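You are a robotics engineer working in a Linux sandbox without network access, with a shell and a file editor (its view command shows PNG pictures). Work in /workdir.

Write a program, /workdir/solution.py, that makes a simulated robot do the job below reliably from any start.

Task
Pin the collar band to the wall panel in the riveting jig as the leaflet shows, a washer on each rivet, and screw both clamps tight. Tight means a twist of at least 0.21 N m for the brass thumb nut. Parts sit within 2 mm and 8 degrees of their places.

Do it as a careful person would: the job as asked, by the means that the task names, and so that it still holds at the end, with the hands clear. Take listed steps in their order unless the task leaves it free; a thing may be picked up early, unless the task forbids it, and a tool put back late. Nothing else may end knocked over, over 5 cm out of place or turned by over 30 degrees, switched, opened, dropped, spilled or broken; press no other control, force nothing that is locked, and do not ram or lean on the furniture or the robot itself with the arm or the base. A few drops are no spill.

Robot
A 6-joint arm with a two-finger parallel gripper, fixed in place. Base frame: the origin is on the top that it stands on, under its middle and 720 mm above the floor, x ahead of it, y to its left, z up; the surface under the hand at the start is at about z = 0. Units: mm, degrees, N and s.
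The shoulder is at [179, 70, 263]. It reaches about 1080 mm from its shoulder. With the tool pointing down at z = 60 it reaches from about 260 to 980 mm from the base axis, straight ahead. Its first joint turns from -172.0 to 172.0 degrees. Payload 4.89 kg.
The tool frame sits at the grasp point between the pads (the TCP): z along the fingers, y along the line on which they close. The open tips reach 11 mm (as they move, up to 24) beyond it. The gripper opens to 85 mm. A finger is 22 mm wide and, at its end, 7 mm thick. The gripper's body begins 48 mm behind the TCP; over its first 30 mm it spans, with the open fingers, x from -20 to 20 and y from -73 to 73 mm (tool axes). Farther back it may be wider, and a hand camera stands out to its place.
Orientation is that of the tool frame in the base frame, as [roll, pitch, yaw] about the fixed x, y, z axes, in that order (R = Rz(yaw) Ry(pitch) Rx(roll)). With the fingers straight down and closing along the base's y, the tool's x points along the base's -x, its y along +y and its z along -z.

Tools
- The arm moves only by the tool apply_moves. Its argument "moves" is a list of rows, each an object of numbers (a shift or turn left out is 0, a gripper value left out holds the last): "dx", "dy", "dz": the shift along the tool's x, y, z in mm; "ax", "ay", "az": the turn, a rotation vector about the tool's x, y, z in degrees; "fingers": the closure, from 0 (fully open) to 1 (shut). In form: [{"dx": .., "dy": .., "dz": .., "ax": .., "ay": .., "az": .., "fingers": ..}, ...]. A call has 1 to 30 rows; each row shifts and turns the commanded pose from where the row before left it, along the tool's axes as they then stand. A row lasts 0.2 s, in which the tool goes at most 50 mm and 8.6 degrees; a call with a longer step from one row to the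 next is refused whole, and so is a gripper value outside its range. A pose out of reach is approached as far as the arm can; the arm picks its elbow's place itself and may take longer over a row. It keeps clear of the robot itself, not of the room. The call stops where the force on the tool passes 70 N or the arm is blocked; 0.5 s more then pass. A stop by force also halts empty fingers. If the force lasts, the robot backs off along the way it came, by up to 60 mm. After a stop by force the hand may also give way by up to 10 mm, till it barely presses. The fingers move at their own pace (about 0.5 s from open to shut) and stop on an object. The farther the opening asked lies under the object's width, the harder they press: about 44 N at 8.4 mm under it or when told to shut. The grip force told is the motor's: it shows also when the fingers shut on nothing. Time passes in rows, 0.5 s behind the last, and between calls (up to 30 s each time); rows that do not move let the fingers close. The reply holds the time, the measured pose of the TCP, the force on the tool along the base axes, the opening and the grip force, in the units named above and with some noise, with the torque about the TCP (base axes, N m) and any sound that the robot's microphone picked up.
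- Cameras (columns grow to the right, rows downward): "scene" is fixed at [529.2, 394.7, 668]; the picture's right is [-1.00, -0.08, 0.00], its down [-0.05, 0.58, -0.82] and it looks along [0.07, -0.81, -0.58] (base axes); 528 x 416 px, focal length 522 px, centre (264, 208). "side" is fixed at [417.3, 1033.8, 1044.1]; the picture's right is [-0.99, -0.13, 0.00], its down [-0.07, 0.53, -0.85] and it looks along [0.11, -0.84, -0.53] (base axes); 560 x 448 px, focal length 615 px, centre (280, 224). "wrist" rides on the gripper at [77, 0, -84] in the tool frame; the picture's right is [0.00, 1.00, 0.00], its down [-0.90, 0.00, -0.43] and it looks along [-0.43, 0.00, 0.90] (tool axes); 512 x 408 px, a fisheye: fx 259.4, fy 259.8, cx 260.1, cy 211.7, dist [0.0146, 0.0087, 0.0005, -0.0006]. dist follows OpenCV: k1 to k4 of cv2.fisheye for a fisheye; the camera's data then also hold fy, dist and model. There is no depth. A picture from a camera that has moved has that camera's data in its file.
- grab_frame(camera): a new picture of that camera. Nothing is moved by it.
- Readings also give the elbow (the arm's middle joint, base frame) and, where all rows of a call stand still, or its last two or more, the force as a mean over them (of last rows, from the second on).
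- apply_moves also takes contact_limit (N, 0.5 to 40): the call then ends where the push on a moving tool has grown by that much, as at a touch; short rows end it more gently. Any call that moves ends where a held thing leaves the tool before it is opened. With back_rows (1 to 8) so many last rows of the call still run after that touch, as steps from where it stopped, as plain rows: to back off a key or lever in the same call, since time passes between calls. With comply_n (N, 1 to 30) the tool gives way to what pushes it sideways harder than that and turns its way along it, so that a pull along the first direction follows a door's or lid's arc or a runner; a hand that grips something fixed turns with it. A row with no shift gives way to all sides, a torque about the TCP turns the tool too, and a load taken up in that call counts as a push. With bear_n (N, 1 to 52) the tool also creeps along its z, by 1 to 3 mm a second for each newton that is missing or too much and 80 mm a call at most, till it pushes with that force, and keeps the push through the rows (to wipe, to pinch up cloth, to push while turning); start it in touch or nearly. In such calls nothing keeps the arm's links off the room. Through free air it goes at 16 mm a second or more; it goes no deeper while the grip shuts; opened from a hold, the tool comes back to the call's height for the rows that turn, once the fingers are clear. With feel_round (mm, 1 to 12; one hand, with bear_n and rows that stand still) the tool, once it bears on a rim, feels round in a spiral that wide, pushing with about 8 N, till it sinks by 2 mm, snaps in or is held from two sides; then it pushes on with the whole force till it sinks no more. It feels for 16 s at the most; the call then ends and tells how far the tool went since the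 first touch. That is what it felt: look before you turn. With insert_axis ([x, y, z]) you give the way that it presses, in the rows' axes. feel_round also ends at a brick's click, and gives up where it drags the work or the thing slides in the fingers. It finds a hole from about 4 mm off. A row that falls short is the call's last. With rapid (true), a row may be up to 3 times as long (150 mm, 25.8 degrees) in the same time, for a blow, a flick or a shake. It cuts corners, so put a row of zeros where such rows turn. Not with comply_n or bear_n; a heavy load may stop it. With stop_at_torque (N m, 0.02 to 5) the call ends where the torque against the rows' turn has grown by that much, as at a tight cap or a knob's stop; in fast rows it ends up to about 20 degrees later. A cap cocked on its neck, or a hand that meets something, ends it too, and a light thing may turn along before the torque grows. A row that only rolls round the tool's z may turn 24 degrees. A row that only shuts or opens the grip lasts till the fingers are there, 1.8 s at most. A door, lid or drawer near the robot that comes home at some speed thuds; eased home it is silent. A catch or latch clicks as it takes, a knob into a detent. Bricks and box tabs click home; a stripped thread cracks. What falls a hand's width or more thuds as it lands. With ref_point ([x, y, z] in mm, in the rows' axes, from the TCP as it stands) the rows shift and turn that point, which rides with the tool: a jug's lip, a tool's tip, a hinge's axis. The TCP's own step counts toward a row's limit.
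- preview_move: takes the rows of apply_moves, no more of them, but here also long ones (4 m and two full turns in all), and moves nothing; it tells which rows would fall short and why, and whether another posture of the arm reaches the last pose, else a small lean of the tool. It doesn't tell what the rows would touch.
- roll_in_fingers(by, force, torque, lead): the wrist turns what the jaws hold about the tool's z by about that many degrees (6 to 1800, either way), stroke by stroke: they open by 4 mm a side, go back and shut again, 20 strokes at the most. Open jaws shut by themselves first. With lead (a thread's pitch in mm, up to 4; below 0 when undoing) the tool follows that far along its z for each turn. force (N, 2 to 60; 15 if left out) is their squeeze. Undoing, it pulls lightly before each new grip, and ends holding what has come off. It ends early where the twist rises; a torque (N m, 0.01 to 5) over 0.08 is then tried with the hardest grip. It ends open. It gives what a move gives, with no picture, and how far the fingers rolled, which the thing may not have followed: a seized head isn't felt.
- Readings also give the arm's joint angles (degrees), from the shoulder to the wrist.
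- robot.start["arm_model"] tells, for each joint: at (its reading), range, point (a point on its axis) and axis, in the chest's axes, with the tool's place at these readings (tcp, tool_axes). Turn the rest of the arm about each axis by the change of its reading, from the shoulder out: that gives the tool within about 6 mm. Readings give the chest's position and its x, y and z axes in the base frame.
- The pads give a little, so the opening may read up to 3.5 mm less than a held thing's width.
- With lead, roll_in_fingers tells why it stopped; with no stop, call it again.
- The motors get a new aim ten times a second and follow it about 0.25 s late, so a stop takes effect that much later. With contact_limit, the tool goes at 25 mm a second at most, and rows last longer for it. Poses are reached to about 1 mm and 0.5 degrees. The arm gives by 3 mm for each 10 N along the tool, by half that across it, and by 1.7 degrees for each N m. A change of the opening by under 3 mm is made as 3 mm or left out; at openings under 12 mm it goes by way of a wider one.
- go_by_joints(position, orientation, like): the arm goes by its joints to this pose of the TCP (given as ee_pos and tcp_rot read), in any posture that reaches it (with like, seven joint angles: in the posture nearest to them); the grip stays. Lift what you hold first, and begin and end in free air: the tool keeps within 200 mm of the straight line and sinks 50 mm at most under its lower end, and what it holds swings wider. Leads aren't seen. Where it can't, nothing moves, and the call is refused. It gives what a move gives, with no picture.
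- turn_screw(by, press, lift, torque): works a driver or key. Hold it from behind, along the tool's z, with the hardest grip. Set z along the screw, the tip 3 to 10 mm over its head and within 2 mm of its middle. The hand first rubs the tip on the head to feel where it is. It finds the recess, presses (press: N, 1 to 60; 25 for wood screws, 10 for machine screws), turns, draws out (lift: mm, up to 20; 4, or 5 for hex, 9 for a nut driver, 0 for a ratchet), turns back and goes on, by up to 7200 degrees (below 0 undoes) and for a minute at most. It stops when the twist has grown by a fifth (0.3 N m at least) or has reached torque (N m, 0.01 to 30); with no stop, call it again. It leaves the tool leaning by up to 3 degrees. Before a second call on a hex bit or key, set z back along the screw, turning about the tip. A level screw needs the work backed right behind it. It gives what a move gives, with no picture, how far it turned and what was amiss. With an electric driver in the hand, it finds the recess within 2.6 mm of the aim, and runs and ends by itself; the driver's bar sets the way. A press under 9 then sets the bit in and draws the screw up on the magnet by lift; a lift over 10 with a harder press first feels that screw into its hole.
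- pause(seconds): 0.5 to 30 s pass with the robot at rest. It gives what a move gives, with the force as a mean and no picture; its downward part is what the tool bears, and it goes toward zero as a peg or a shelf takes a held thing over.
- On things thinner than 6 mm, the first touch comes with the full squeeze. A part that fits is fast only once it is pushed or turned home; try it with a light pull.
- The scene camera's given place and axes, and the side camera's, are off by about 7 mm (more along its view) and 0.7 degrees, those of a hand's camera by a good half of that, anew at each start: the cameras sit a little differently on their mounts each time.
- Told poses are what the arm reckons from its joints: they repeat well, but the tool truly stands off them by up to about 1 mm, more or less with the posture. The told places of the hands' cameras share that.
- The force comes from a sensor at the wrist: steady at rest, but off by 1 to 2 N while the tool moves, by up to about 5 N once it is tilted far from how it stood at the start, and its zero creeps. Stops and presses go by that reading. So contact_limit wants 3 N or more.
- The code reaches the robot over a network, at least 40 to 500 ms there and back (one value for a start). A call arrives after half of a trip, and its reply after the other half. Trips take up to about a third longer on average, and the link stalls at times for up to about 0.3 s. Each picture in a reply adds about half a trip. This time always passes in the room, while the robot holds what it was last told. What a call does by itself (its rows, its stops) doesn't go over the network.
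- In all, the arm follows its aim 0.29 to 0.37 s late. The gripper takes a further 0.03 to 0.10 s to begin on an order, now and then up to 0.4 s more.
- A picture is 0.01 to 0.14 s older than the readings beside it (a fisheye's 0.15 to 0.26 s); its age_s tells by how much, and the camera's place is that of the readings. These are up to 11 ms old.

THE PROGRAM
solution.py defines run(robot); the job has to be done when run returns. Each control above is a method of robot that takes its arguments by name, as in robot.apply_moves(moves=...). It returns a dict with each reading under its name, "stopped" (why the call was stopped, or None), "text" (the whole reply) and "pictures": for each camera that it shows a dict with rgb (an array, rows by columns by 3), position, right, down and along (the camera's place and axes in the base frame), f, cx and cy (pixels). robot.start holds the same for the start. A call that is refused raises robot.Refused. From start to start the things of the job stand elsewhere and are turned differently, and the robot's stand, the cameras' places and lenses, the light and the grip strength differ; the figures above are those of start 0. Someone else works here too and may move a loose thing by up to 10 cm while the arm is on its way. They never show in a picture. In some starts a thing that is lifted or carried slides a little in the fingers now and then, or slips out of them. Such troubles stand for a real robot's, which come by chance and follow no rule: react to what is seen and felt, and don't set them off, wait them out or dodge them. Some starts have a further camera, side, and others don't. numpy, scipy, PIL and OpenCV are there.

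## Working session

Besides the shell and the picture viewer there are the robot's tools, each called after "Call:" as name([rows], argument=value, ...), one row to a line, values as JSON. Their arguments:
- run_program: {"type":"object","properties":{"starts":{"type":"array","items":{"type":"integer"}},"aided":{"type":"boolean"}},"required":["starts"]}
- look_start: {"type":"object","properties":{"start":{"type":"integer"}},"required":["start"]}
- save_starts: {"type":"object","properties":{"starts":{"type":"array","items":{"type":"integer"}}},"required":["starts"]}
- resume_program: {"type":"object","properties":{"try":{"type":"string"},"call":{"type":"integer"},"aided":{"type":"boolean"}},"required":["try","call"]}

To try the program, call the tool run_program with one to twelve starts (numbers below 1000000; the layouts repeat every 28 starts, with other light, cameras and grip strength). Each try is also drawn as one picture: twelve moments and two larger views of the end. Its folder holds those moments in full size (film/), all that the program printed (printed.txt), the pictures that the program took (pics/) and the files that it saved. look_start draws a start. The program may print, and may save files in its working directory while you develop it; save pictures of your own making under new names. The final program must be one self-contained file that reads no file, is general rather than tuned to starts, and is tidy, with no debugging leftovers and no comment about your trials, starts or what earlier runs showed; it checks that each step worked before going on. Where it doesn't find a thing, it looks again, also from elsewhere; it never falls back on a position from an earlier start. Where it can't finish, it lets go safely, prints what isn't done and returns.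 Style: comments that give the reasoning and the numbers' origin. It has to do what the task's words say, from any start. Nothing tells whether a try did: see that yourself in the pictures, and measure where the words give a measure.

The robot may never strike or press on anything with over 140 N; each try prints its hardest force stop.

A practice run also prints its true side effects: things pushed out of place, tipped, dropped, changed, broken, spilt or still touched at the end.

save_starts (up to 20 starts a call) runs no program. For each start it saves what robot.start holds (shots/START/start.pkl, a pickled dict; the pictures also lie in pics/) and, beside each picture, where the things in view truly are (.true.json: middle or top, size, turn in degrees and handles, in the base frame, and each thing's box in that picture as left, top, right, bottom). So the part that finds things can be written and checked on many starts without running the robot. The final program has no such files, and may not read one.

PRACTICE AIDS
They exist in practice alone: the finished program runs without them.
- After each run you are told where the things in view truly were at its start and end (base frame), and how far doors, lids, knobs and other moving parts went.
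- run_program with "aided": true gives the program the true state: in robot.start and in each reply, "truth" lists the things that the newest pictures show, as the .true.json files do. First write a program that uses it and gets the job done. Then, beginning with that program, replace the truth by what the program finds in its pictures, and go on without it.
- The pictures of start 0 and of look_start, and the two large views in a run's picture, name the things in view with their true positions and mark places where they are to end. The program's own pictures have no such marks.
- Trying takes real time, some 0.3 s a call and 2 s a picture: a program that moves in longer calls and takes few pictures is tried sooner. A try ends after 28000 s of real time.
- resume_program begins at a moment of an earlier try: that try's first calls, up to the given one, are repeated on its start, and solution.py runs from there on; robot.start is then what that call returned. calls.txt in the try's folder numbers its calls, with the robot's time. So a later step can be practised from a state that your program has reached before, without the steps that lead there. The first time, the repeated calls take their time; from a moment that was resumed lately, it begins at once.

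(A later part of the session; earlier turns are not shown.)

```bash
cd /workdir; cut -c1-500 runs/005_start37/printed.txt
```

```text
go [0.1 0.3 0.5] [-0.1  0.1  0.1] None 85.0 [0.5, 0.5, -0.1] 2.1
pause [-0.2  0.2  0.6] [-0.1 -0.   0.1] None 85.0 [0.3, 0.4, 0.2] 3.7
pause [-0.2  0.2  0.5] [-0.1 -0.   0.1] None 85.0 [0.1, 0.3, 0.0] 5.3
zero [-0.2  0.2  0.6] [-0.1 -0.   0.1] None 85.0 [0.3, 0.4, -0.2] 6.3
zero [-0.2  0.2  0.5] [-0.1 -0.   0.1] None 85.0 [0.4, 0.1, 0.1] 7.2
go [-0.1  0.3 -0.6] [-0.1 -0.   0.1] None 85.0 [0.1, 0.5, 0.1] 8.2
go [ 0.7 -0.3  0.5] [-0.1 -0.   0.1] None 85.0 [0.5, 0.3, 0.1] 9.1
go [-0.8 -0.8 -0.5] [ 0.3 -0.3 -0.4] None 85.0 [0.1, -0.3, 0.2] 10.1
go [-0.2  0.1  0.2] [0.2 0.4 0.1] None 85.0 [0.3, 0.2, -0.2] 11.0
dx.2 [-0.2  0.   0.2] [0.2 0.4 0.1] None 85.0 [0.1, 0.1, -0.3] 11.9
dx.2 [-0.2  0.   0.2] [0.2 0.4 0.1] None 85.0 [0.0, -0.3, -0.3] 12.9
dx.2 [-0.2  0.   0.2] [0.2 0.4 0.1] None 85.0 [0.1, -0.1, -0.3] 13.8
dx.2 [-0.2  0.   0.2] [0.2 0.4 0.1] None 85.0 [-0.1, 0.2, -0.1] 14.8
dx.2 [-0.2  0.   0.2] [0.2 0.4 0.1] None 85.0 [-0.2, 0.1, -0.1] 15.8
dx.2 [-0.7  0.6  0.2] [0.2 0.4 0.1] None 85.0 [0.1, -0.1, 0.1] 16.7
dy1 [-0.7  0.6  0.2] [0.2 0.4 0.1] None 85.0 [-0.2, -0.3, -0.2] 17.7
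dy1 [-1.2  2.2  0.3] [0.2 0.4 0.1] None 85.0 [0.0, -0.1, -0.5] 18.6
dy1 [-0.5  3.   0.4] [0.2 0.4 0.1] None 85.0 [0.1, -0.4, -0.1] 19.6
dy1 [-0.7  4.5  0.4] [0.2 0.4 0.1] None 85.0 [0.5, -0.6, -0.1] 20.5
dz5 [-0.3  4.3 -4.5] [0.2 0.4 0.1] None 85.0 [0.2, -0.1, 0.1] 21.5
dz5 [-0.7  4.  -9.8] [0.2 0.4 0.1] None 85.0 [0.2, 0.1, 0.0] 22.4
dz5 [ -0.7   4.3 -15.2] [0.3 0.4 0.1] None 85.0 [0.2, -0.4, 0.2] 23.4
dz5 [ -0.5   4.3 -19.6] [0.2 0.4 0.1] None 85.0 [0.1, 0.1, -0.2] 24.3
dz20 [ -0.8   4.6 -40.1] [0.3 0.4 0.1] None 85.0 [-0.1, 0.5, -0.3] 25.5
dz20 [ -1.4   4.7 -60.2] [0.2 0.4 0.1] None 85.0 [-0.1, 0.3, -0.1] 26.6
dz20 [ -1.    4.5 -79.7] [0.2 0.4 0.1] None 85.0 [0.0, -0.3, 0.2] 27.8
dz-20c [ -1.3   4.8 -60.4] [0.2 0.4 0.1] None 85.0 [-0.1, -0.2, -0.4] 29.3
dz-20c [ -1.4   5.  -40. ] [0.2 0.4 0.1] None 85.0 [0.0, 0.1, -0.6] 30.9
dz-20c [ -1.    4.6 -20. ] [0.2 0.4 0.1] None 85.0 [0.2, -0.2, -0.7] 32.4
go [-0.  -0.2 -0.3] [-0.1 -0.   0.1] None 85.0 [0.0, 0.2, 0.1] 34.2
go [-0.  -0.2 -0.3] [0.  0.  0.1] None 85.0 [0.3, -0.1, -0.2] 35.5
go [-0.2 -0.4  0.5] [ 0.  0. -0.] None 85.0 [0.3, 0.2, 0.3] 36.9
go [ 0.3  0.8 -0.3] [0.  0.  0.1] None 85.0 [0.2, 0.3, 0.0] 38.2
f0.20 [ 0.3  0.8 -0.4] [-0.   0.  -0.3] None 67.9 [0.3, 0.3, 0.1] 39.4
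f0.40 [ 0.3  0.8 -0.4] [-0.   0.  -0.3] None 51.1 [0.1, 0.2, -0.1] 40.5
f0.50 [ 0.3  0.8 -0.5] [-0.   0.  -0.3] None 43.0 [-0.3, 0.5, -0.2] 41.7
f0.60 [ 0.3  0.8 -0.5] [-0.   0.  -0.3] None 33.9 [0.3, 0.3, 0.3] 42.8
f0.70 [ 0.3  0.8 -0.6] [-0.   0.  -0.3] None 25.2 [0.1, 0.0, 0.1] 44.0
f0.80 [ 0.3  0.8 -0.6] [-0.   0.  -0.3] None 17.1 [0.0, 0.0, 0.3] 45.1
f0.85 [0.3 0.8 0. ] [-0.   0.  -0.3] None 13.3 [0.2, 0.2, -0.2] 46.3
f0.90 [ 0.3  0.8 -0.1] [-0.   0.  -0.3] None 8.0 [0.4, 0.4, -0.1] 47.4
f0.95 [ 0.3  0.8 -0.1] [-0.   0.  -0.3] None 4.5 [0.3, 0.0, 0.0] 49.0
f1.00 [ 0.3  0.8 -0.1] [-0.   0.  -0.3] None 0.0 [0.4, 0.2, -0.1] 50.2
f0.90 [ 0.3  0.8 -0.2] [-0.   0.  -0.3] None 8.0 [0.4, 0.2, 0.0] 51.4
f0.80 [ 0.3  0.8 -0.2] [-0.   0.  -0.3] None 16.8 [0.2, 0.3, 0.1] 52.9
f0.50 [ 0.3  0.8 -0.3] [-0.   0.  -0.3] None 42.7 [0.3, 0.2, -0.2] 54.1
f0.00 [ 0.3  0.8 -0.3] [-0.   0.  -0.3] None 85.0 [0.0, 0.3, 0.0] 55.4
{'stopped': None, 'text': 'would fall short: row 1 (row 1: joint 3 at its end (1 is at the shoulder); short by 78.0 mm and 0.0 degrees; no clear posture reaches the last pose from here)', 'would fall short': 'row 1 (row 1: joint 3 at its end (1 is at the shoulder); short by 78.0 mm and 0.0 degrees; no clear posture reaches the last pose from here)', 'truth': [{'name': 'toothed wall panel', 'centre': [393.0, -142.0, 28.0], 'size': [220.0, 83.0, 16.0], 'yaw': -90.0, 'tilt': 0, 'foot_top_z': [20.0,
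```

```bash
cd /workdir; cat > solution.py <<'E'
import numpy as np, cv2, pickle
from scipy.spatial.transform import Rotation as Rot
def Rof(r): return Rot.from_euler('xyz', r['tcp_rot'], degrees=True).as_matrix()
LOG=[]
class A:
    def __init__(s, robot):
        s.robot=robot; s.r=robot.start; s.p=np.array(s.r['ee_pos']); s.R=Rof(s.r)
    def go(s,p,R,fingers=None,still=0,n=None,tag='go',**kw):
        p0=s.p;R0=s.R
        rv=Rot.from_matrix(R0.T@R).as_rotvec()
        n=n or int(max(1,np.ceil(np.linalg.norm(p-p0)/45),np.ceil(np.degrees(np.linalg.norm(rv))/8)))
        rows=[];Rc=R0
        for i in range(n):
            d=Rc.T@(p-p0)/n; a=np.degrees(rv/n)
            row=dict(dx=d[0],dy=d[1],dz=d[2],ax=a[0],ay=a[1],az=a[2])
            if fingers is not None: row['fingers']=fingers
            rows.append({k:float(v) for k,v in row.items()}); Rc=Rc@Rot.from_rotvec(rv/n).as_matrix()
        rows+=[{}]*still
        for i in range(0,len(rows),30):
            s.r=s.robot.apply_moves(moves=rows[i:i+30],**kw)
        s.p=p;s.R=R
        s.err(tag,p,R)
        return s.r
    def err(s,t,p,R):
        LOG.append(f"{t} {np.round(np.array(s.r['ee_pos'])-p,1)} {np.round(Rot.from_matrix(Rof(s.r)@R.T).as_rotvec(degrees=True),1)} {s.r['stopped'] or ''}")
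def run(robot):
    a=A(robot)
    R=np.diag([-1.,1,-1]);P=np.array([400,-400,150.])
    a.go(P,R)
    for i in range(6):
        a.go(P+[0,0,5],R,still=1,tag='up5');a.go(P,R,still=1,tag='dn5')
    for i in range(1,21): a.go(P+[0.1*i,0,0],R,tag='x%.1f'%(.1*i))
    for i in range(19,5,-1): a.go(P+[0.1*i,0,0],R,tag='x%.1f'%(.1*i))
    a.go(P,R)
    for i in range(4):
        a.go(P+[0,0,6],R,still=1,n=20,tag='upslow');a.go(P,R,still=1,n=20,tag='dnslow')
    for i in range(4):
        a.go(P+[0,0,6],R,tag='upcl',contact_limit=5);a.go(P,R,tag='dncl',contact_limit=5)
    for i in range(3):
        a.go(P+[0,0,6],R,tag='upco',comply_n=3);a.go(P,R,tag='dnco',comply_n=3)
    for i in range(1,11): a.go(P,Rot.from_euler('z',.1*i,degrees=True).as_matrix()@R,tag='rz%.1f'%(.1*i))
    for i in range(8): a.go(P,Rot.from_euler('z',3*(i%2),degrees=True).as_matrix()@R,tag='rz',still=1)
    for i in range(8): a.go(P+[0,0,1.2*i],R,tag='z1.2')
    open('log.txt','w').write('\n'.join(LOG))
E
```

```text
(no output)
```

Call:
run_program(starts=[37], aided=true)

```text
start 37: the program ran to its end; ended at 129 s after 96 calls; force stops 0; side effects: none; picture: runs/006_start37/film.png
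truly, at the start (base frame, mm): toothed wall panel middle [393.0, -142.0, 28.0], turned -90.0 degrees; lipped collar band middle [286.0, -142.0, 27.0], turned -90.0 degrees; flat-head rivet middle [438.0, -801.0, 23.0], turned -28.0 degrees; copper washer middle [290.0, -645.0, 25.0], turned -90.0 degrees; flat-head rivet middle [419.0, -570.0, 23.0], turned 149.0 degrees; copper washer middle [290.0, -691.0, 25.0], turned -90.0 degrees; flat-head rivet middle [337.0, -706.0, 23.0], turned -174.0 degrees; copper washer middle [290.0, -737.0, 25.0], turned -90.0 degrees; flat-head rivet middle [248.0, -638.0, 23.0], turned 48.0 degrees; copper washer middle [290.0, -783.0, 25.0], turned -90.0 degrees; flat-head rivet middle [197.0, -667.0, 23.0], turned 19.0 degrees; copper washer middle [290.0, -829.0, 25.0], turned -90.0 degrees; strap clamp middle [400.0, -632.0, 18.0], turned -142.0 degrees; strap clamp middle [443.0, -867.0, 14.0], turned -75.0 degrees; brass thumb nut middle [193.0, -404.0, 20.0], turned 120.0 degrees; brass thumb nut middle [425.0, -313.0, 20.0], turned -127.0 degrees
truly, at the end (base frame, mm): toothed wall panel middle [393.0, -142.0, 28.0], turned -90.0 degrees; lipped collar band middle [286.0, -142.0, 27.0], turned -90.0 degrees; flat-head rivet middle [438.0, -801.0, 23.0], turned -28.0 degrees; copper washer middle [290.0, -645.0, 25.0], turned -90.0 degrees; flat-head rivet middle [419.0, -570.0, 23.0], turned 149.0 degrees; copper washer middle [290.0, -691.0, 25.0], turned -90.0 degrees; flat-head rivet middle [337.0, -706.0, 23.0], turned -174.0 degrees; copper washer middle [290.0, -737.0, 25.0], turned -90.0 degrees; flat-head rivet middle [248.0, -638.0, 23.0], turned 48.0 degrees; copper washer middle [290.0, -783.0, 25.0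], turned -90.0 degrees; flat-head rivet middle [197.0, -667.0, 23.0], turned 19.0 degrees; copper washer middle [290.0, -829.0, 25.0], turned -90.0 degrees; strap clamp middle [400.0, -632.0, 18.0], turned -142.0 degrees; strap clamp middle [443.0, -867.0, 14.0], turned -75.0 degrees; brass thumb nut middle [193.0, -404.0, 20.0], turned 120.0 degrees; brass thumb nut middle [425.0, -313.0, 20.0], turned -127.0 degrees
```

```bash
cd /workdir; cat runs/006*/log.txt | tr -s ' ' | paste - - 
```

```text
go [-0.2 0.4 -0.3] [-0.1 0.1 0.1] 	up5 [-0.3 0.4 -0.2] [-0.1 -0. 0.1] 
dn5 [-0.4 0.1 -0.5] [-0. -0. 0.1] 	up5 [-0.2 -0.1 0.2] [-0.1 -0. 0.1] 
dn5 [-0.1 0.1 -0.3] [-0. -0. 0.1] 	up5 [-0.1 0.1 0.1] [-0.1 -0. 0.1] 
dn5 [ 0. 0.1 -0.3] [-0. -0. 0.1] 	up5 [-0.2 -0.2 -0.3] [-0.1 -0. 0.1] 
dn5 [0. 0. 0.1] [-0. -0. 0.1] 	up5 [-0.2 0.1 0.1] [-0.1 -0. 0.1] 
dn5 [-0.2 0.1 -0.1] [-0. -0. 0.1] 	up5 [ 0.1 0. -0.3] [-0.1 -0. 0.1] 
dn5 [ 0.1 0.1 -0.5] [-0. -0. 0.1] 	x0.1 [ 0. 0.1 -0.3] [-0.1 -0. 0.1] 
x0.2 [-0.1 0.1 -0.4] [-0. -0. 0.1] 	x0.3 [-0.2 0.1 -0.4] [-0. -0. 0.1] 
x0.4 [-0.3 0.1 -0.4] [-0. -0. 0.1] 	x0.5 [-0.4 0.1 -0.4] [-0. -0. 0.1] 
x0.6 [-0.5 0.1 -0.4] [-0. -0. 0.1] 	x0.7 [-0.6 0.1 -0.4] [-0. -0. 0.1] 
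x0.8 [-0.7 0.1 -0.4] [-0. -0. 0.1] 	x0.9 [-0.2 -0.4 -0.5] [-0. -0. 0.1] 
x1.0 [-0.3 -0.5 -0.5] [-0.1 -0. 0.1] 	x1.1 [-0.4 -0.5 -0.5] [-0.1 -0. 0.1] 
x1.2 [-0.5 -0.5 -0.5] [-0. -0. 0.1] 	x1.3 [-0.6 -0.5 -0.5] [-0. -0. 0.1] 
x1.4 [-0.7 -0.5 -0.5] [-0. -0. 0.1] 	x1.5 [-0.8 -0.5 -0.5] [-0. -0. 0.1] 
x1.6 [-0.9 -0.5 -0.5] [-0.1 -0. 0.1] 	x1.7 [-1. -0.5 -0.5] [-0.1 -0. 0.1] 
x1.8 [-1.1 -0.5 -0.5] [-0. -0. 0.1] 	x1.9 [-0.5 0.3 -0.5] [-0.1 -0. 0.1] 
x2.0 [-0.6 0.3 -0.5] [-0. -0. 0.1] 	x1.9 [-0.5 0.2 -0.5] [-0.1 -0. 0.1] 
x1.8 [-0.4 0.2 -0.6] [-0. -0. 0.1] 	x1.7 [-0.3 0.2 -0.5] [-0. -0. 0.1] 
x1.6 [-0.2 0.2 -0.5] [-0. -0. 0.1] 	x1.5 [-0.1 0.2 -0.6] [-0. -0. 0.1] 
x1.4 [ 0. 0.2 -0.5] [-0. -0. 0.1] 	x1.3 [-0.7 -0.4 -0.3] [-0. -0. 0.1] 
x1.2 [-0.7 -0.4 -0.3] [-0. -0. 0.1] 	x1.1 [-0.6 -0.4 -0.3] [-0. -0. 0.1] 
x1.0 [-0.5 -0.5 -0.3] [-0. -0. 0.1] 	x0.9 [-0.4 -0.5 -0.3] [-0. -0. 0.1] 
x0.8 [-0.3 -0.4 -0.3] [-0. -0. 0.1] 	x0.7 [-0.2 -0.4 -0.3] [-0. -0. 0.1] 
x0.6 [-0.1 -0.4 -0.3] [-0. -0. 0.1] 	go [ 0. 0.1 -0.6] [-0.1 -0. 0.1] 
upslow [ 0.2 -0.2 -0.4] [-0.1 -0. 0.1] 	dnslow [-0.6 -0.8 0.3] [-0. -0. 0.1] 
upslow [-0.2 -0.8 -0.7] [-0.1 -0. 0.1] 	dnslow [-0.1 -0.7 0.1] [-0. -0. 0.1] 
upslow [ 0. -0.6 0.2] [-0.1 -0. 0.1] 	dnslow [-0.7 0. -0.1] [-0. -0. 0.1] 
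upslow [-0.8 -0.1 0. ] [-0.1 -0. 0.1] 	dnslow [-0.8 -0.1 -0.3] [-0. -0. 0.1] 
upcl [-0.4 -0.4 0. ] [-0.1 -0. 0.1] 	dncl [-0.5 -0.1 0.3] [-0. -0. 0.1] 
upcl [-0.3 -0.4 0.2] [-0.1 -0. 0.1] 	dncl [-0.6 -0.3 -0.2] [-0. -0. 0.1] 
upcl [-0.4 -0.1 0.2] [-0.1 -0. 0.1] 	dncl [-0.5 -0.4 -0.2] [-0. -0. 0.1] 
upcl [-0.5 -0.3 0.1] [-0.1 -0. 0.1] 	dncl [-0.4 -0.4 -0.1] [-0. -0. 0.1] 
upco [-0.3 -0.2 -0.2] [-0.1 -0. 0.1] 	dnco [-0.2 -0.3 -0.4] [-0. -0. 0.1] 
upco [-0.2 -0.1 -0.3] [-0.1 -0. 0.1] 	dnco [-0.3 -0.3 0.5] [-0. -0. 0.1] 
upco [-0.3 -0.5 0. ] [-0.1 -0. 0.1] 	dnco [-0.1 0. -0.3] [-0. -0. 0.1] 
rz0.1 [-0.1 -0.1 -0.1] [-0.1 -0. 0. ] 	rz0.2 [-0.1 -0.1 -0.2] [-0. -0. -0.1] 
rz0.3 [-0.1 -0.1 -0.2] [-0.1 -0. -0.2] 	rz0.4 [-0.1 -0.1 -0.2] [-0. -0. -0.3] 
rz0.5 [-0.1 -0.1 -0.2] [0. 0. 0.1] 	rz0.6 [-0.1 -0.1 -0.2] [ 0. 0. -0.] 
rz0.7 [-0.1 -0.1 -0.2] [ 0. 0. -0.1] 	rz0.8 [-0.1 -0.1 -0.2] [ 0. 0. -0.2] 
rz0.9 [-0.1 -0.1 -0.2] [ 0. 0. -0.3] 	rz1.0 [-0.1 -0.1 -0.2] [0. 0. 0.1] 
rz [-0.1 -0.1 -0.3] [0. 0. 0.1] 	rz [ 0. -0.1 -0.3] [-0. -0. -0.1] 
rz [ 0. 0. -0.4] [0. 0. 0.1] 	rz [ 0. -0.1 0.1] [ 0. 0. -0.] 
rz [0. 0. 0.] [-0. 0. -0.2] 	rz [ 0. 0. -0.1] [-0. -0. -0.] 
rz [ 0. 0. -0.1] [-0. 0. -0.3] 	rz [ 0.1 0. -0.2] [ 0. 0. -0.1] 
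z1.2 [ 0.1 0. -0.2] [-0. -0. 0.1] 	z1.2 [ 0.1 -0.3 0.2] [-0. -0. 0.2] 
z1.2 [ 0. -0.3 0.1] [-0. -0. 0.2] 	z1.2 [ 0.3 -0.2 -0.1] [-0. -0. 0.2] 
z1.2 [ 0.1 -0.5 -0.3] [-0. -0. 0.2] 	z1.2 [ 0.1 -0.2 0.1] [-0. -0. 0.2] 
z1.2 [ 0.2 -0.3 -0.1] [-0. -0. 0.2] 	z1.2 [ 0. -0.4 -0.3] [-0. -0. 0.2] 
```

```bash
cd /workdir
python3 - <<'E'
import pickle,numpy as np,cv2
from scipy.spatial.transform import Rotation as Rot
for i in range(28):
    s=pickle.load(open(f'shots/{i}/start.pkl','rb'));c=s['pictures']['wrist']
    R=Rot.from_euler('xyz',s['tcp_rot'],degrees=True).as_matrix()
    print(i,np.round(R.T@(c['position']-s['ee_pos'])),np.round(R.T@c['along'],2),np.round(R.T@c['right'],2),c['f'],c['cx'],c['cy'],c.get('dist'),c['rgb'].shape[:2],c.get('model'),s['pictures']['scene']['rgb'].shape[:2],s['pictures']['scene']['f'],np.round(s['arm_model']['point'][0]))
ims=[cv2.resize(cv2.imread(f'shots/{i}/pics/000_wrist.png'),(400,319)) for i in range(1,21)]
cv2.imwrite('v/b.png',np.vstack([np.hstack(ims[i*5:i*5+5]) for i in range(4)]))
E
```

```text
0 [ 77.  -0. -84.] [-0.43  0.    0.9 ] [ 0.  1. -0.] 259.4 260.1 211.7 [ 0.0146  0.0087  0.0005 -0.0006] (408, 512) fisheye (416, 528) 521.5 [60.  0.  0.]
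1 [ 77.  -0. -84.] [-0.43 -0.    0.9 ] [-0.  1. -0.] 259.4 260.1 211.7 [ 0.0146  0.0087  0.0005 -0.0006] (408, 512) fisheye (416, 528) 571.5 [60.  0.  0.]
2 [ 76.   0. -84.] [-0.43  0.    0.9 ] [ 0.  1. -0.] 259.4 260.1 211.7 [ 0.0146  0.0087  0.0005 -0.0006] (408, 512) fisheye (416, 528) 513.5 [60.  0.  0.]
3 [ 77.  -0. -84.] [-0.43 -0.    0.9 ] [0. 1. 0.] 259.4 260.1 211.7 [ 0.0146  0.0087  0.0005 -0.0006] (408, 512) fisheye (416, 528) 524.1 [60.  0.  0.]
4 [ 77.   0. -84.] [-0.43  0.    0.9 ] [ 0.  1. -0.] 259.4 260.1 211.7 [ 0.0146  0.0087  0.0005 -0.0006] (408, 512) fisheye (416, 528) 512.6 [60.  0.  0.]
5 [ 77.   1. -84.] [-0.43 -0.    0.9 ] [-0.  1.  0.] 259.4 260.1 211.7 [ 0.0146  0.0087  0.0005 -0.0006] (408, 512) fisheye (416, 528) 552.7 [60.  0.  0.]
6 [ 77.  -0. -85.] [-0.43  0.    0.9 ] [ 0.  1. -0.] 259.4 260.1 211.7 [ 0.0146  0.0087  0.0005 -0.0006] (408, 512) fisheye (416, 528) 571.5 [60.  0.  0.]
7 [ 76.   0. -84.] [-0.43 -0.    0.9 ] [-0.  1.  0.] 259.4 260.1 211.7 [ 0.0146  0.0087  0.0005 -0.0006] (408, 512) fisheye (416, 528) 571.5 [60.  0.  0.]
8 [ 77.   0. -84.] [-0.43 -0.    0.9 ] [0. 1. 0.] 259.4 260.1 211.7 [ 0.0146  0.0087  0.0005 -0.0006] (408, 512) fisheye (416, 528) 557.9 [60.  0.  0.]
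9 [ 77.  -0. -84.] [-0.43 -0.    0.9 ] [0. 1. 0.] 259.4 260.1 211.7 [ 0.0146  0.0087  0.0005 -0.0006] (408, 512) fisheye (416, 528) 514.2 [60.  0.  0.]
10 [ 76.   0. -84.] [-0.43 -0.    0.9 ] [0. 1. 0.] 259.4 260.1 211.7 [ 0.0146  0.0087  0.0005 -0.0006] (408, 512) fisheye (416, 528) 543.4 [60.  0.  0.]
11 [ 77.   0. -85.] [-0.43 -0.    0.9 ] [0. 1. 0.] 259.4 260.1 211.7 [ 0.0146  0.0087  0.0005 -0.0006] (408, 512) fisheye (416, 528) 477.8 [60.  0.  0.]
12 [ 77.  -0. -85.] [-0.43  0.    0.9 ] [ 0.  1. -0.] 259.4 260.1 211.7 [ 0.0146  0.0087  0.0005 -0.0006] (408, 512) fisheye (416, 528) 526.1 [60.  0.  0.]
13 [ 77.   0. -84.] [-0.43 -0.    0.9 ] [-0.  1.  0.] 259.4 260.1 211.7 [ 0.0146  0.0087  0.0005 -0.0006] (408, 512) fisheye (416, 528) 566.0 [60.  0.  0.]
14 [ 77.   0. -84.] [-0.43 -0.    0.9 ] [-0.  1. -0.] 259.4 260.1 211.7 [ 0.0146  0.0087  0.0005 -0.0006] (408, 512) fisheye (416, 528) 517.7 [60.  0.  0.]
15 [ 77.  -0. -84.] [-0.43 -0.    0.9 ] [-0.  1.  0.] 259.4 260.1 211.7 [ 0.0146  0.0087  0.0005 -0.0006] (408, 512) fisheye (416, 528) 571.5 [60.  0.  0.]
16 [ 77.   0. -84.] [-0.43  0.    0.9 ] [0. 1. 0.] 259.4 260.1 211.7 [ 0.0146  0.0087  0.0005 -0.0006] (408, 512) fisheye (416, 528) 520.1 [60.  0.  0.]
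17 [ 77.  -0. -84.] [-0.43  0.    0.9 ] [-0.  1. -0.] 259.4 260.1 211.7 [ 0.0146  0.0087  0.0005 -0.0006] (408, 512) fisheye (416, 528) 571.5 [60.  0.  0.]
18 [ 77.   1. -84.] [-0.43  0.    0.9 ] [0. 1. 0.] 259.4 260.1 211.7 [ 0.0146  0.0087  0.0005 -0.0006] (408, 512) fisheye (416, 528) 457.6 [60.  0.  0.]
19 [ 77.   0. -84.] [-0.43  0.    0.9 ] [ 0.  1. -0.] 259.4 260.1 211.7 [ 0.0146  0.0087  0.0005 -0.0006] (408, 512) fisheye (416, 528) 571.5 [60.  0.  0.]
20 [ 77.   0. -85.] [-0.43 -0.    0.9 ] [-0.  1.  0.] 259.4 260.1 211.7 [ 0.0146  0.0087  0.0005 -0.0006] (408, 512) fisheye (416, 528) 571.5 [60.  0.  0.]
21 [ 77.   1. -84.] [-0.43 -0.    0.9 ] [-0.  1.  0.] 259.4 260.1 211.7 [ 0.0146  0.0087  0.0005 -0.0006] (408, 512) fisheye (416, 528) 506.8 [60.  0.  0.]
22 [ 77.   0. -84.] [-0.43 -0.    0.9 ] [-0.  1. -0.] 259.4 260.1 211.7 [ 0.0146  0.0087  0.0005 -0.0006] (408, 512) fisheye (416, 528) 491.8 [60.  0.  0.]
23 [ 77.  -0. -84.] [-0.43 -0.    0.9 ] [0. 1. 0.] 259.4 260.1 211.7 [ 0.0146  0.0087  0.0005 -0.0006] (408, 512) fisheye (416, 528) 527.1 [60.  0.  0.]
24 [ 77.   0. -84.] [-0.43  0.    0.9 ] [0. 1. 0.] 259.4 260.1 211.7 [ 0.0146  0.0087  0.0005 -0.0006] (408, 512) fisheye (416, 528) 571.5 [60.  0.  0.]
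25 [ 77.   0. -84.] [-0.43 -0.    0.9 ] [0. 1. 0.] 259.4 260.1 211.7 [ 0.0146  0.0087  0.0005 -0.0006] (408, 512) fisheye (416, 528) 522.5 [60.  0.  0.]
26 [ 77.  -0. -84.] [-0.43  0.    0.9 ] [-0.  1. -0.] 259.4 260.1 211.7 [ 0.0146  0.0087  0.0005 -0.0006] (408, 512) fisheye (416, 528) 571.5 [60.  0.  0.]
27 [ 77.  -0. -84.] [-0.43  0.    0.9 ] [ 0.  1. -0.] 259.4 260.1 211.7 [ 0.0146  0.0087  0.0005 -0.0006] (408, 512) fisheye (416, 528) 571.5 [60.  0.  0.]
```

View /workdir/v/b.png

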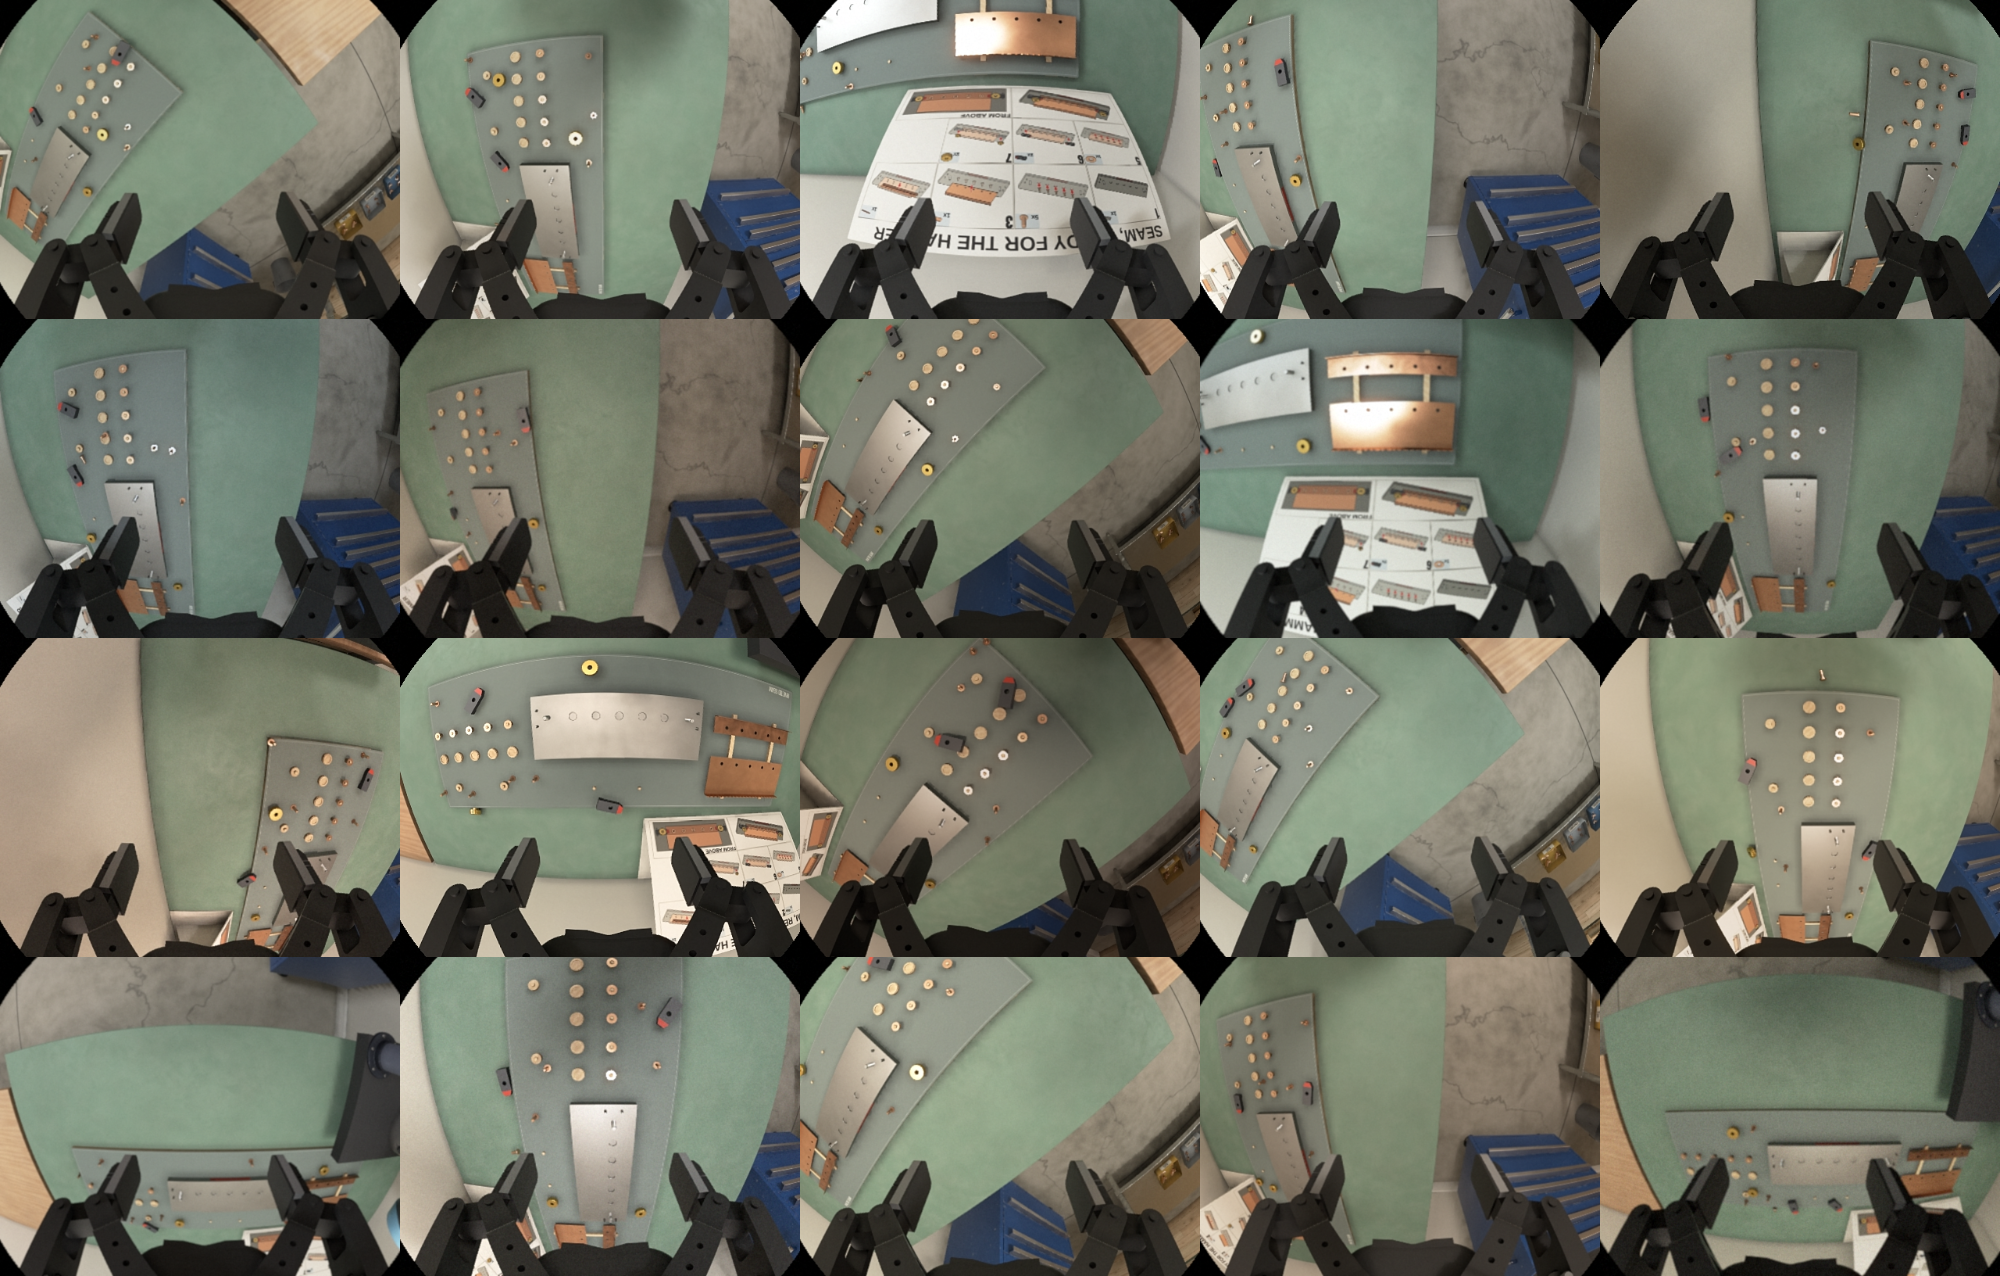

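```bash
mkdir -p /workdir/src /workdir/dev; cd /workdir; cat > src/10_base.py <<'E'
import itertools

import cv2
import numpy as np
from scipy import ndimage
from scipy.optimize import least_squares
from scipy.spatial import cKDTree
from scipy.spatial.transform import Rotation


# ---------------------------------------------------------------------------
# Geometry. Millimetres and degrees; a pose is a 4 x 4 matrix.
# ---------------------------------------------------------------------------

X, Y, Z = np.eye(3)


def unit(v):
    return v / np.maximum(np.linalg.norm(v, axis=-1, keepdims=True), 1e-9)


def pose(position=(0, 0, 0), axes=np.eye(3)):
    result = np.eye(4)
    result[:3, :3], result[:3, 3] = axes, position
    return result


def shift(x=0.0, y=0.0, z=0.0):
    return pose((x, y, z))


def turn(vector):
    """The pose that turns by this rotation vector."""
    return pose(axes=cv2.Rodrigues(np.radians(np.asarray(vector, float)))[0])


def turn_of(t):
    return Rotation.from_matrix(t[:3, :3]).as_rotvec(degrees=True)


def inverse(t):
    return pose(-t[:3, :3].T @ t[:3, 3], t[:3, :3].T)


def carry(t, points):
    return np.asarray(points, float) @ t[:3, :3].T + t[:3, 3]


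def angle(a, b):
    return np.degrees(np.arccos(np.clip(np.dot(unit(a), unit(b)), -1, 1)))


def heading(v):
    return np.degrees(np.arctan2(v[1], v[0]))


def wrap(degrees):
    return (degrees + 180) % 360 - 180


def bend(a, b):
    """The shortest turn that takes direction a to direction b."""
    axis = np.cross(a, b)
    return turn(unit(axis if np.linalg.norm(axis) > 1e-9 else np.cross(a, X + 2 * Y)) * angle(a, b))


def hand_down(yaw, pitch=0.0):
    """Fingers down, the camera's side towards yaw; a pitch raises the camera's side."""
    return turn(Z * yaw) @ turn(X * 180) @ turn(Y * pitch)


class Trouble(Exception):
    """A step did not go as planned; the text says what was seen or felt."""
E
cat > src/20_arm.py <<'E'


# ---------------------------------------------------------------------------
# The arm
# ---------------------------------------------------------------------------

def tip_reach(gap):
    """How far the fingertips stand beyond the TCP: 11 mm open, up to 24.5 mm near shut.

    The fingers swing on links 57.5 mm long that stand upright at a gap of 11.4 mm."""
    return np.sqrt(57.5 ** 2 - (gap / 2 - 5.7) ** 2) - 33.0


class Arm:
    """Kinematics and motion. Every move starts from the measured pose, so errors don't add up."""

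    ROW_MM, ROW_DEG = 45.0, 8.0   # a row may take 50 mm and 8.6 degrees

    def __init__(self, robot):
        self.robot, self.state = robot, robot.start
        model = robot.start["arm_model"]
        points = np.array(model["point"])
        self.hub = points[0] + robot.start["chest position"]
        self.upper = np.linalg.norm(np.cross(points[3] - points[1], model["axis"][1]))
        self.fore = np.linalg.norm(np.cross(points[4] - points[3], model["axis"][1]))
        self.side = (points[5] - points[0]) @ model["axis"][1]
        self.knuckle = abs((points[6] - points[5]) @ model["axis"][5])
        self.length = abs((model["tcp"] - points[5]) @ model["axis"][6])
        self.limits = np.delete(np.array(model["range"]), 2, axis=0)   # the third entry is no joint

    @property
    def pose(self):
        axes = Rotation.from_euler("xyz", self.state["tcp_rot"], degrees=True).as_matrix()
        return pose(self.state["ee_pos"], axes)

    @property
    def gap(self):
        return self.state["finger_gap"]

    @property
    def force(self):
        return np.array(self.state["contact_force"])

    def solve(self, t, spare=6.0):
        """Joint angles and joint places for a tool pose, in the posture of the start.

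        None if the arm would be within spare mm of full stretch or a joint near its stop."""
        wrist = t[:3, 3] - self.length * t[:3, 2] - self.hub
        radius = np.hypot(wrist[0], wrist[1])
        if radius < self.side + 30:
            return None
        swing = np.arctan2(wrist[1], wrist[0]) - np.arcsin(self.side / radius)
        out, left = np.array([np.cos(swing), np.sin(swing), 0]), np.array([-np.sin(swing), np.cos(swing), 0])
        link = unit(np.cross(t[:3, 2], left))
        r, h = (wrist - self.knuckle * link) @ out, (wrist - self.knuckle * link)[2]
        span = np.hypot(r, h)
        if not abs(self.upper - self.fore) < span < self.upper + self.fore - spare:
            return None
        elbow = np.arccos((span ** 2 - self.upper ** 2 - self.fore ** 2) / (2 * self.upper * self.fore))
        lift = np.arctan2(r, h) - np.arctan2(self.fore * np.sin(elbow), self.upper + self.fore * np.cos(elbow))
        nod = lift + elbow + np.arctan2(link[2], link @ out)
        roll = np.arctan2(t[:3, 2] @ np.cross(t[:3, 0], link), -link @ t[:3, 0])
        q = np.degrees([swing, lift, elbow, nod, np.arccos(t[:3, 2] @ left), roll])
        if np.any(q < self.limits[:, 0] + spare / 3) or np.any(q > self.limits[:, 1] - spare / 3):
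            return None
        places = [self.upper * (np.sin(lift) * out + np.cos(lift) * Z), r * out + h * Z,
                  wrist - self.knuckle * link, wrist]
        return q, np.array(places) + self.hub

    def path(self, start, goal, spare=2.0):
        """Row-sized poses along a straight line, rolling the way that the last joint allows."""
        leans = [turn_of(bend(-Z, t[:3, 2])) for t in (start, goal)]
        yaws = [heading((turn(-lean) @ t)[:3, 0]) for lean, t in zip(leans, (start, goal))]
        short = wrap(yaws[1] - yaws[0])
        for spin in (short, short - np.copysign(360, short)):
            turning = abs(spin) + np.linalg.norm(leans[1] - leans[0])
            count = int(max(np.linalg.norm(goal[:3, 3] - start[:3, 3]) / self.ROW_MM, turning / self.ROW_DEG)) + 1
            poses = [shift(*(start[:3, 3] + k * (goal[:3, 3] - start[:3, 3])))
                     @ turn(leans[0] + k * (leans[1] - leans[0])) @ hand_down(yaws[0] + k * spin)
                     for k in np.arange(1, count + 1) / count]
            solved = [self.solve(t, spare) for t in poses]
            if all(solved):
                first = self.solve(start, 0)
                rolls = [s[0][5] for s in ([first] if first else []) + solved]
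                if np.abs(np.diff(rolls)).max(initial=0) < 90:
                    return poses
        return None

    def send(self, rows, **options):
        for first in range(0, len(rows), 30):
            self.state = self.robot.apply_moves(moves=rows[first:first + 30], **options)
            if self.state["stopped"]:
                break
        return self.state["stopped"]

    def follow(self, poses, rest=0, **options):
        rows, last = [], self.pose
        for t in poses:
            step = inverse(last) @ t
            rows.append(dict(zip(("dx", "dy", "dz", "ax", "ay", "az"), map(float, (*step[:3, 3], *turn_of(step))))))
            last = t
        return self.send(rows + [{}] * rest, **options)

    def go(self, *goals, rest=0, **options):
        poses = []
        for goal in goals:
            leg = self.path(poses[-1] if poses else self.pose, goal)
            if leg is None:
                raise Trouble("the arm can't reach the way there")
            poses += leg
        return self.follow(poses, rest, **options)

    def open_to(self, gap):
        self.send([{"fingers": float(np.clip(1 - gap / 85, 0, 1))}])
E
cat > dev/collect.py <<'E'

import pickle
def run(robot):
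    arm=Arm(robot)
    tr=robot.start['truth']
    p=[t for t in tr if 'panel' in t['name']][0]
    B=shift(*p['centre'][:2])@turn(Z*p['yaw'])@shift(288,-103)
    out=[]
    def shot(name,T):
        if arm.solve(T) is None or arm.path(arm.pose,T) is None:
            print('skip',name);return
        s=arm.go(T,rest=2)
        if s: print(name,s)
        r=robot.grab_frame(camera='wrist')
        out.append(dict(name=name,pic=r['pictures']['wrist'],pos=r['ee_pos'],rot=r['tcp_rot'],gap=r['finger_gap'],q=r['joint angles']))
        q=arm.solve(T)[0]-np.delete(r['joint angles'],2)
        if np.abs(q).max()>3: print(name,np.round(q,1))
    def aim(name,uvz,yaw,pitch,dist):
        # put the point 12 degrees above the optical axis at this distance
        T=B@shift(*uvz)@hand_down(yaw,pitch)
        d=unit(np.array([-0.43,0,0.9])+0.1*np.array([0.9,0,0.43]))
        T=T@shift(*(-d*dist-np.array([77,0,-84])))
        low=min(carry(T,[[x,y,tip_reach(arm.gap)] for x in(-11,11) for y in (-50,50)])[:,2].min(),carry(T,[77,0,-84])[2]-30)
        if low<58: T=shift(z=58-low)@T
        shot(name,T)
    arm.go(shift(z=340-arm.pose[2,3])@arm.pose)
    arm.go(B@shift(50,0,340)@hand_down(-90))
    for yaw in (-90,0,90,180):
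        aim(f'jig{yaw}',(0,0,26),yaw,0,220)
    for yaw in (180,90,0,-90):
        aim(f'jigp{yaw}',(0,0,26),yaw,-25,180)
    for u in (-127,127):
        for yaw,pit in ((-90,0),(-90,-35),(0,0),(0,-35),(180,0),(180,-35),(90,0),(-90,25)):
            aim(f'stud{u}_{yaw}_{pit}',(u,0,30),yaw,pit,115)
    for yaw,pit in ((-90,25),(-90,0),(-90,-35),(0,0),(90,0),(180,0)):
        aim(f'washer{yaw}_{pit}',(308,20,24),yaw,pit,125)
    for yaw,pit in ((-90,0),(0,0),(90,0),(180,0)):
        aim(f'peg{yaw}_{pit}',(300,100,20),yaw,pit,200)
    for yaw,pit in ((90,0),(0,0),(0,-25),(-45,-25),(-90,0),(-90,-25),(-90,20)):
        aim(f'sheets{yaw}_{pit}',(-230,50,22),yaw,pit,190)
    for t in tr:
        c=carry(inverse(B),t['centre'])
        if t['name'] in('flat-head rivet','strap clamp','brass thumb nut') and -110<c[1]<150 and c[0]>-60:
            for yaw,pit in ((-90,0),(0,-35),(90,-35)):
                aim(f"{t['name'].split()[-1]}{c[0]:.0f}_{yaw}_{pit}",c,yaw,pit,115)
    pickle.dump(dict(B=B,truth=tr,shots=out,start=robot.start),open('data.pkl','wb'))
E
cat src/10_base.py src/20_arm.py dev/collect.py > solution.py
```

```text
(no output)
```

Call:
run_program(starts=[24], aided=true)

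```text
start 24: the program crashed; ended at 5 s after 4 calls; force stops 0; side effects: none; picture: runs/007_start24/film.png
truly, at the start (base frame, mm): toothed wall panel middle [393.0, -142.0, 28.0], turned -90.0 degrees; lipped collar band middle [286.0, -142.0, 27.0], turned -90.0 degrees; flat-head rivet middle [196.0, -437.0, 23.0], turned 127.0 degrees; copper washer middle [290.0, -645.0, 25.0], turned -90.0 degrees; flat-head rivet middle [332.0, -797.0, 23.0], turned 105.0 degrees; copper washer middle [290.0, -691.0, 25.0], turned -90.0 degrees; flat-head rivet middle [404.0, -603.0, 23.0], turned -107.0 degrees; copper washer middle [290.0, -737.0, 25.0], turned -90.0 degrees; flat-head rivet middle [413.0, -560.0, 23.0], turned -97.0 degrees; copper washer middle [290.0, -783.0, 25.0], turned -90.0 degrees; flat-head rivet middle [207.0, -703.0, 23.0], turned 173.0 degrees; copper washer middle [290.0, -829.0, 25.0], turned -90.0 degrees; strap clamp middle [398.0, -733.0, 18.0], turned 91.0 degrees; strap clamp middle [405.0, -641.0, 18.0], turned 5.0 degrees; brass thumb nut middle [195.0, -254.0, 20.0], turned 4.0 degrees; brass thumb nut middle [439.0, -454.0, 20.0], turned 5.0 degrees
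truly, at the end (base frame, mm): toothed wall panel middle [393.0, -142.0, 28.0], turned -90.0 degrees; lipped collar band middle [286.0, -142.0, 27.0], turned -90.0 degrees; flat-head rivet middle [196.0, -437.0, 23.0], turned 127.0 degrees; copper washer middle [290.0, -645.0, 25.0], turned -90.0 degrees; flat-head rivet middle [332.0, -797.0, 23.0], turned 105.0 degrees; copper washer middle [290.0, -691.0, 25.0], turned -90.0 degrees; flat-head rivet middle [404.0, -603.0, 23.0], turned -107.0 degrees; copper washer middle [290.0, -737.0, 25.0], turned -90.0 degrees; flat-head rivet middle [413.0, -560.0, 23.0], turned -97.0 degrees; copper washer middle [290.0, -783.0, 25.0], turned -90.0 degrees; flat-head rivet middle [207.0, -703.0, 23.0], turned 173.0 degrees; copper washer middle [290.0, -829.0, 25.0], turned -90.0 degrees; strap clamp middle [398.0, -733.0, 18.0], turned 91.0 degrees; strap clamp middle [405.0, -641.0, 18.0], turned 5.0 degrees; brass thumb nut middle [195.0, -254.0, 20.0], turned 4.0 degrees; brass thumb nut middle [439.0, -454.0, 20.0], turned 5.0 degrees
Traceback (most recent call last):
  File "solution.py", line 216, in run
    aim(f'jig{yaw}',(0,0,26),yaw,0,220)
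    ~~~^^^^^^^^^^^^^^^^^^^^^^^^^^^^^^^^
  File "solution.py", line 212, in aim
    shot(name,T)
    ~~~~^^^^^^^^
  File "solution.py", line 202, in shot
    out.append(dict(name=name,pic=r['pictures']['wrist'],pos=r['ee_pos'],rot=r['tcp_rot'],gap=r['finger_gap'],q=r['joint angles']))
                                                             ~^^^^^^^^^^
KeyError: 'ee_pos'
```

```bash
cd /workdir; sed -i "s/r=robot.grab_frame(camera='wrist')/g=robot.grab_frame(camera='wrist');r=arm.state/; s/pic=r\['pictures'\]/pic=g['pictures']/" dev/collect.py; cat src/10_base.py src/20_arm.py dev/collect.py > solution.py
```

```text
(no output)
```

Call:
run_program(starts=[24], aided=true)

```text
start 24: the program ran to its end; ended at 311 s after 129 calls; force stops 0; side effects: none; picture: runs/008_start24/film.png
truly, at the start (base frame, mm): toothed wall panel middle [393.0, -142.0, 28.0], turned -90.0 degrees; lipped collar band middle [286.0, -142.0, 27.0], turned -90.0 degrees; flat-head rivet middle [196.0, -437.0, 23.0], turned 127.0 degrees; copper washer middle [290.0, -645.0, 25.0], turned -90.0 degrees; flat-head rivet middle [332.0, -797.0, 23.0], turned 105.0 degrees; copper washer middle [290.0, -691.0, 25.0], turned -90.0 degrees; flat-head rivet middle [404.0, -603.0, 23.0], turned -107.0 degrees; copper washer middle [290.0, -737.0, 25.0], turned -90.0 degrees; flat-head rivet middle [413.0, -560.0, 23.0], turned -97.0 degrees; copper washer middle [290.0, -783.0, 25.0], turned -90.0 degrees; flat-head rivet middle [207.0, -703.0, 23.0], turned 173.0 degrees; copper washer middle [290.0, -829.0, 25.0], turned -90.0 degrees; strap clamp middle [398.0, -733.0, 18.0], turned 91.0 degrees; strap clamp middle [405.0, -641.0, 18.0], turned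 5.0 degrees; brass thumb nut middle [195.0, -254.0, 20.0], turned 4.0 degrees; brass thumb nut middle [439.0, -454.0, 20.0], turned 5.0 degrees
truly, at the end (base frame, mm): toothed wall panel middle [393.0, -142.0, 28.0], turned -90.0 degrees; lipped collar band middle [286.0, -142.0, 27.0], turned -90.0 degrees; flat-head rivet middle [196.0, -437.0, 23.0], turned 127.0 degrees; copper washer middle [290.0, -645.0, 25.0], turned -90.0 degrees; flat-head rivet middle [332.0, -797.0, 23.0], turned 105.0 degrees; copper washer middle [290.0, -691.0, 25.0], turned -90.0 degrees; flat-head rivet middle [383.0, -553.0, 23.0], turned -108.0 degrees; copper washer middle [290.0, -737.0, 25.0], turned -90.0 degrees; flat-head rivet middle [413.0, -560.0, 23.0], turned -97.0 degrees; copper washer middle [290.0, -783.0, 25.0], turned -90.0 degrees; flat-head rivet middle [207.0, -703.0, 23.0], turned 173.0 degrees; copper washer middle [290.0, -829.0, 25.0], turned -90.0 degrees; strap clamp middle [398.0, -733.0, 18.0], turned 91.0 degrees; strap clamp middle [405.0, -641.0, 18.0], turned 5.0 degrees; brass thumb nut middle [195.0, -254.0, 20.0], turned 4.0 degrees; brass thumb nut middle [439.0, -454.0, 20.0], turned 5.0 degrees
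skip stud127_0_-35
skip sheets-90_-25
skip rivet7_0_-35
skip rivet367_0_-35
skip rivet273_0_-35
skip clamp303_0_-35
```

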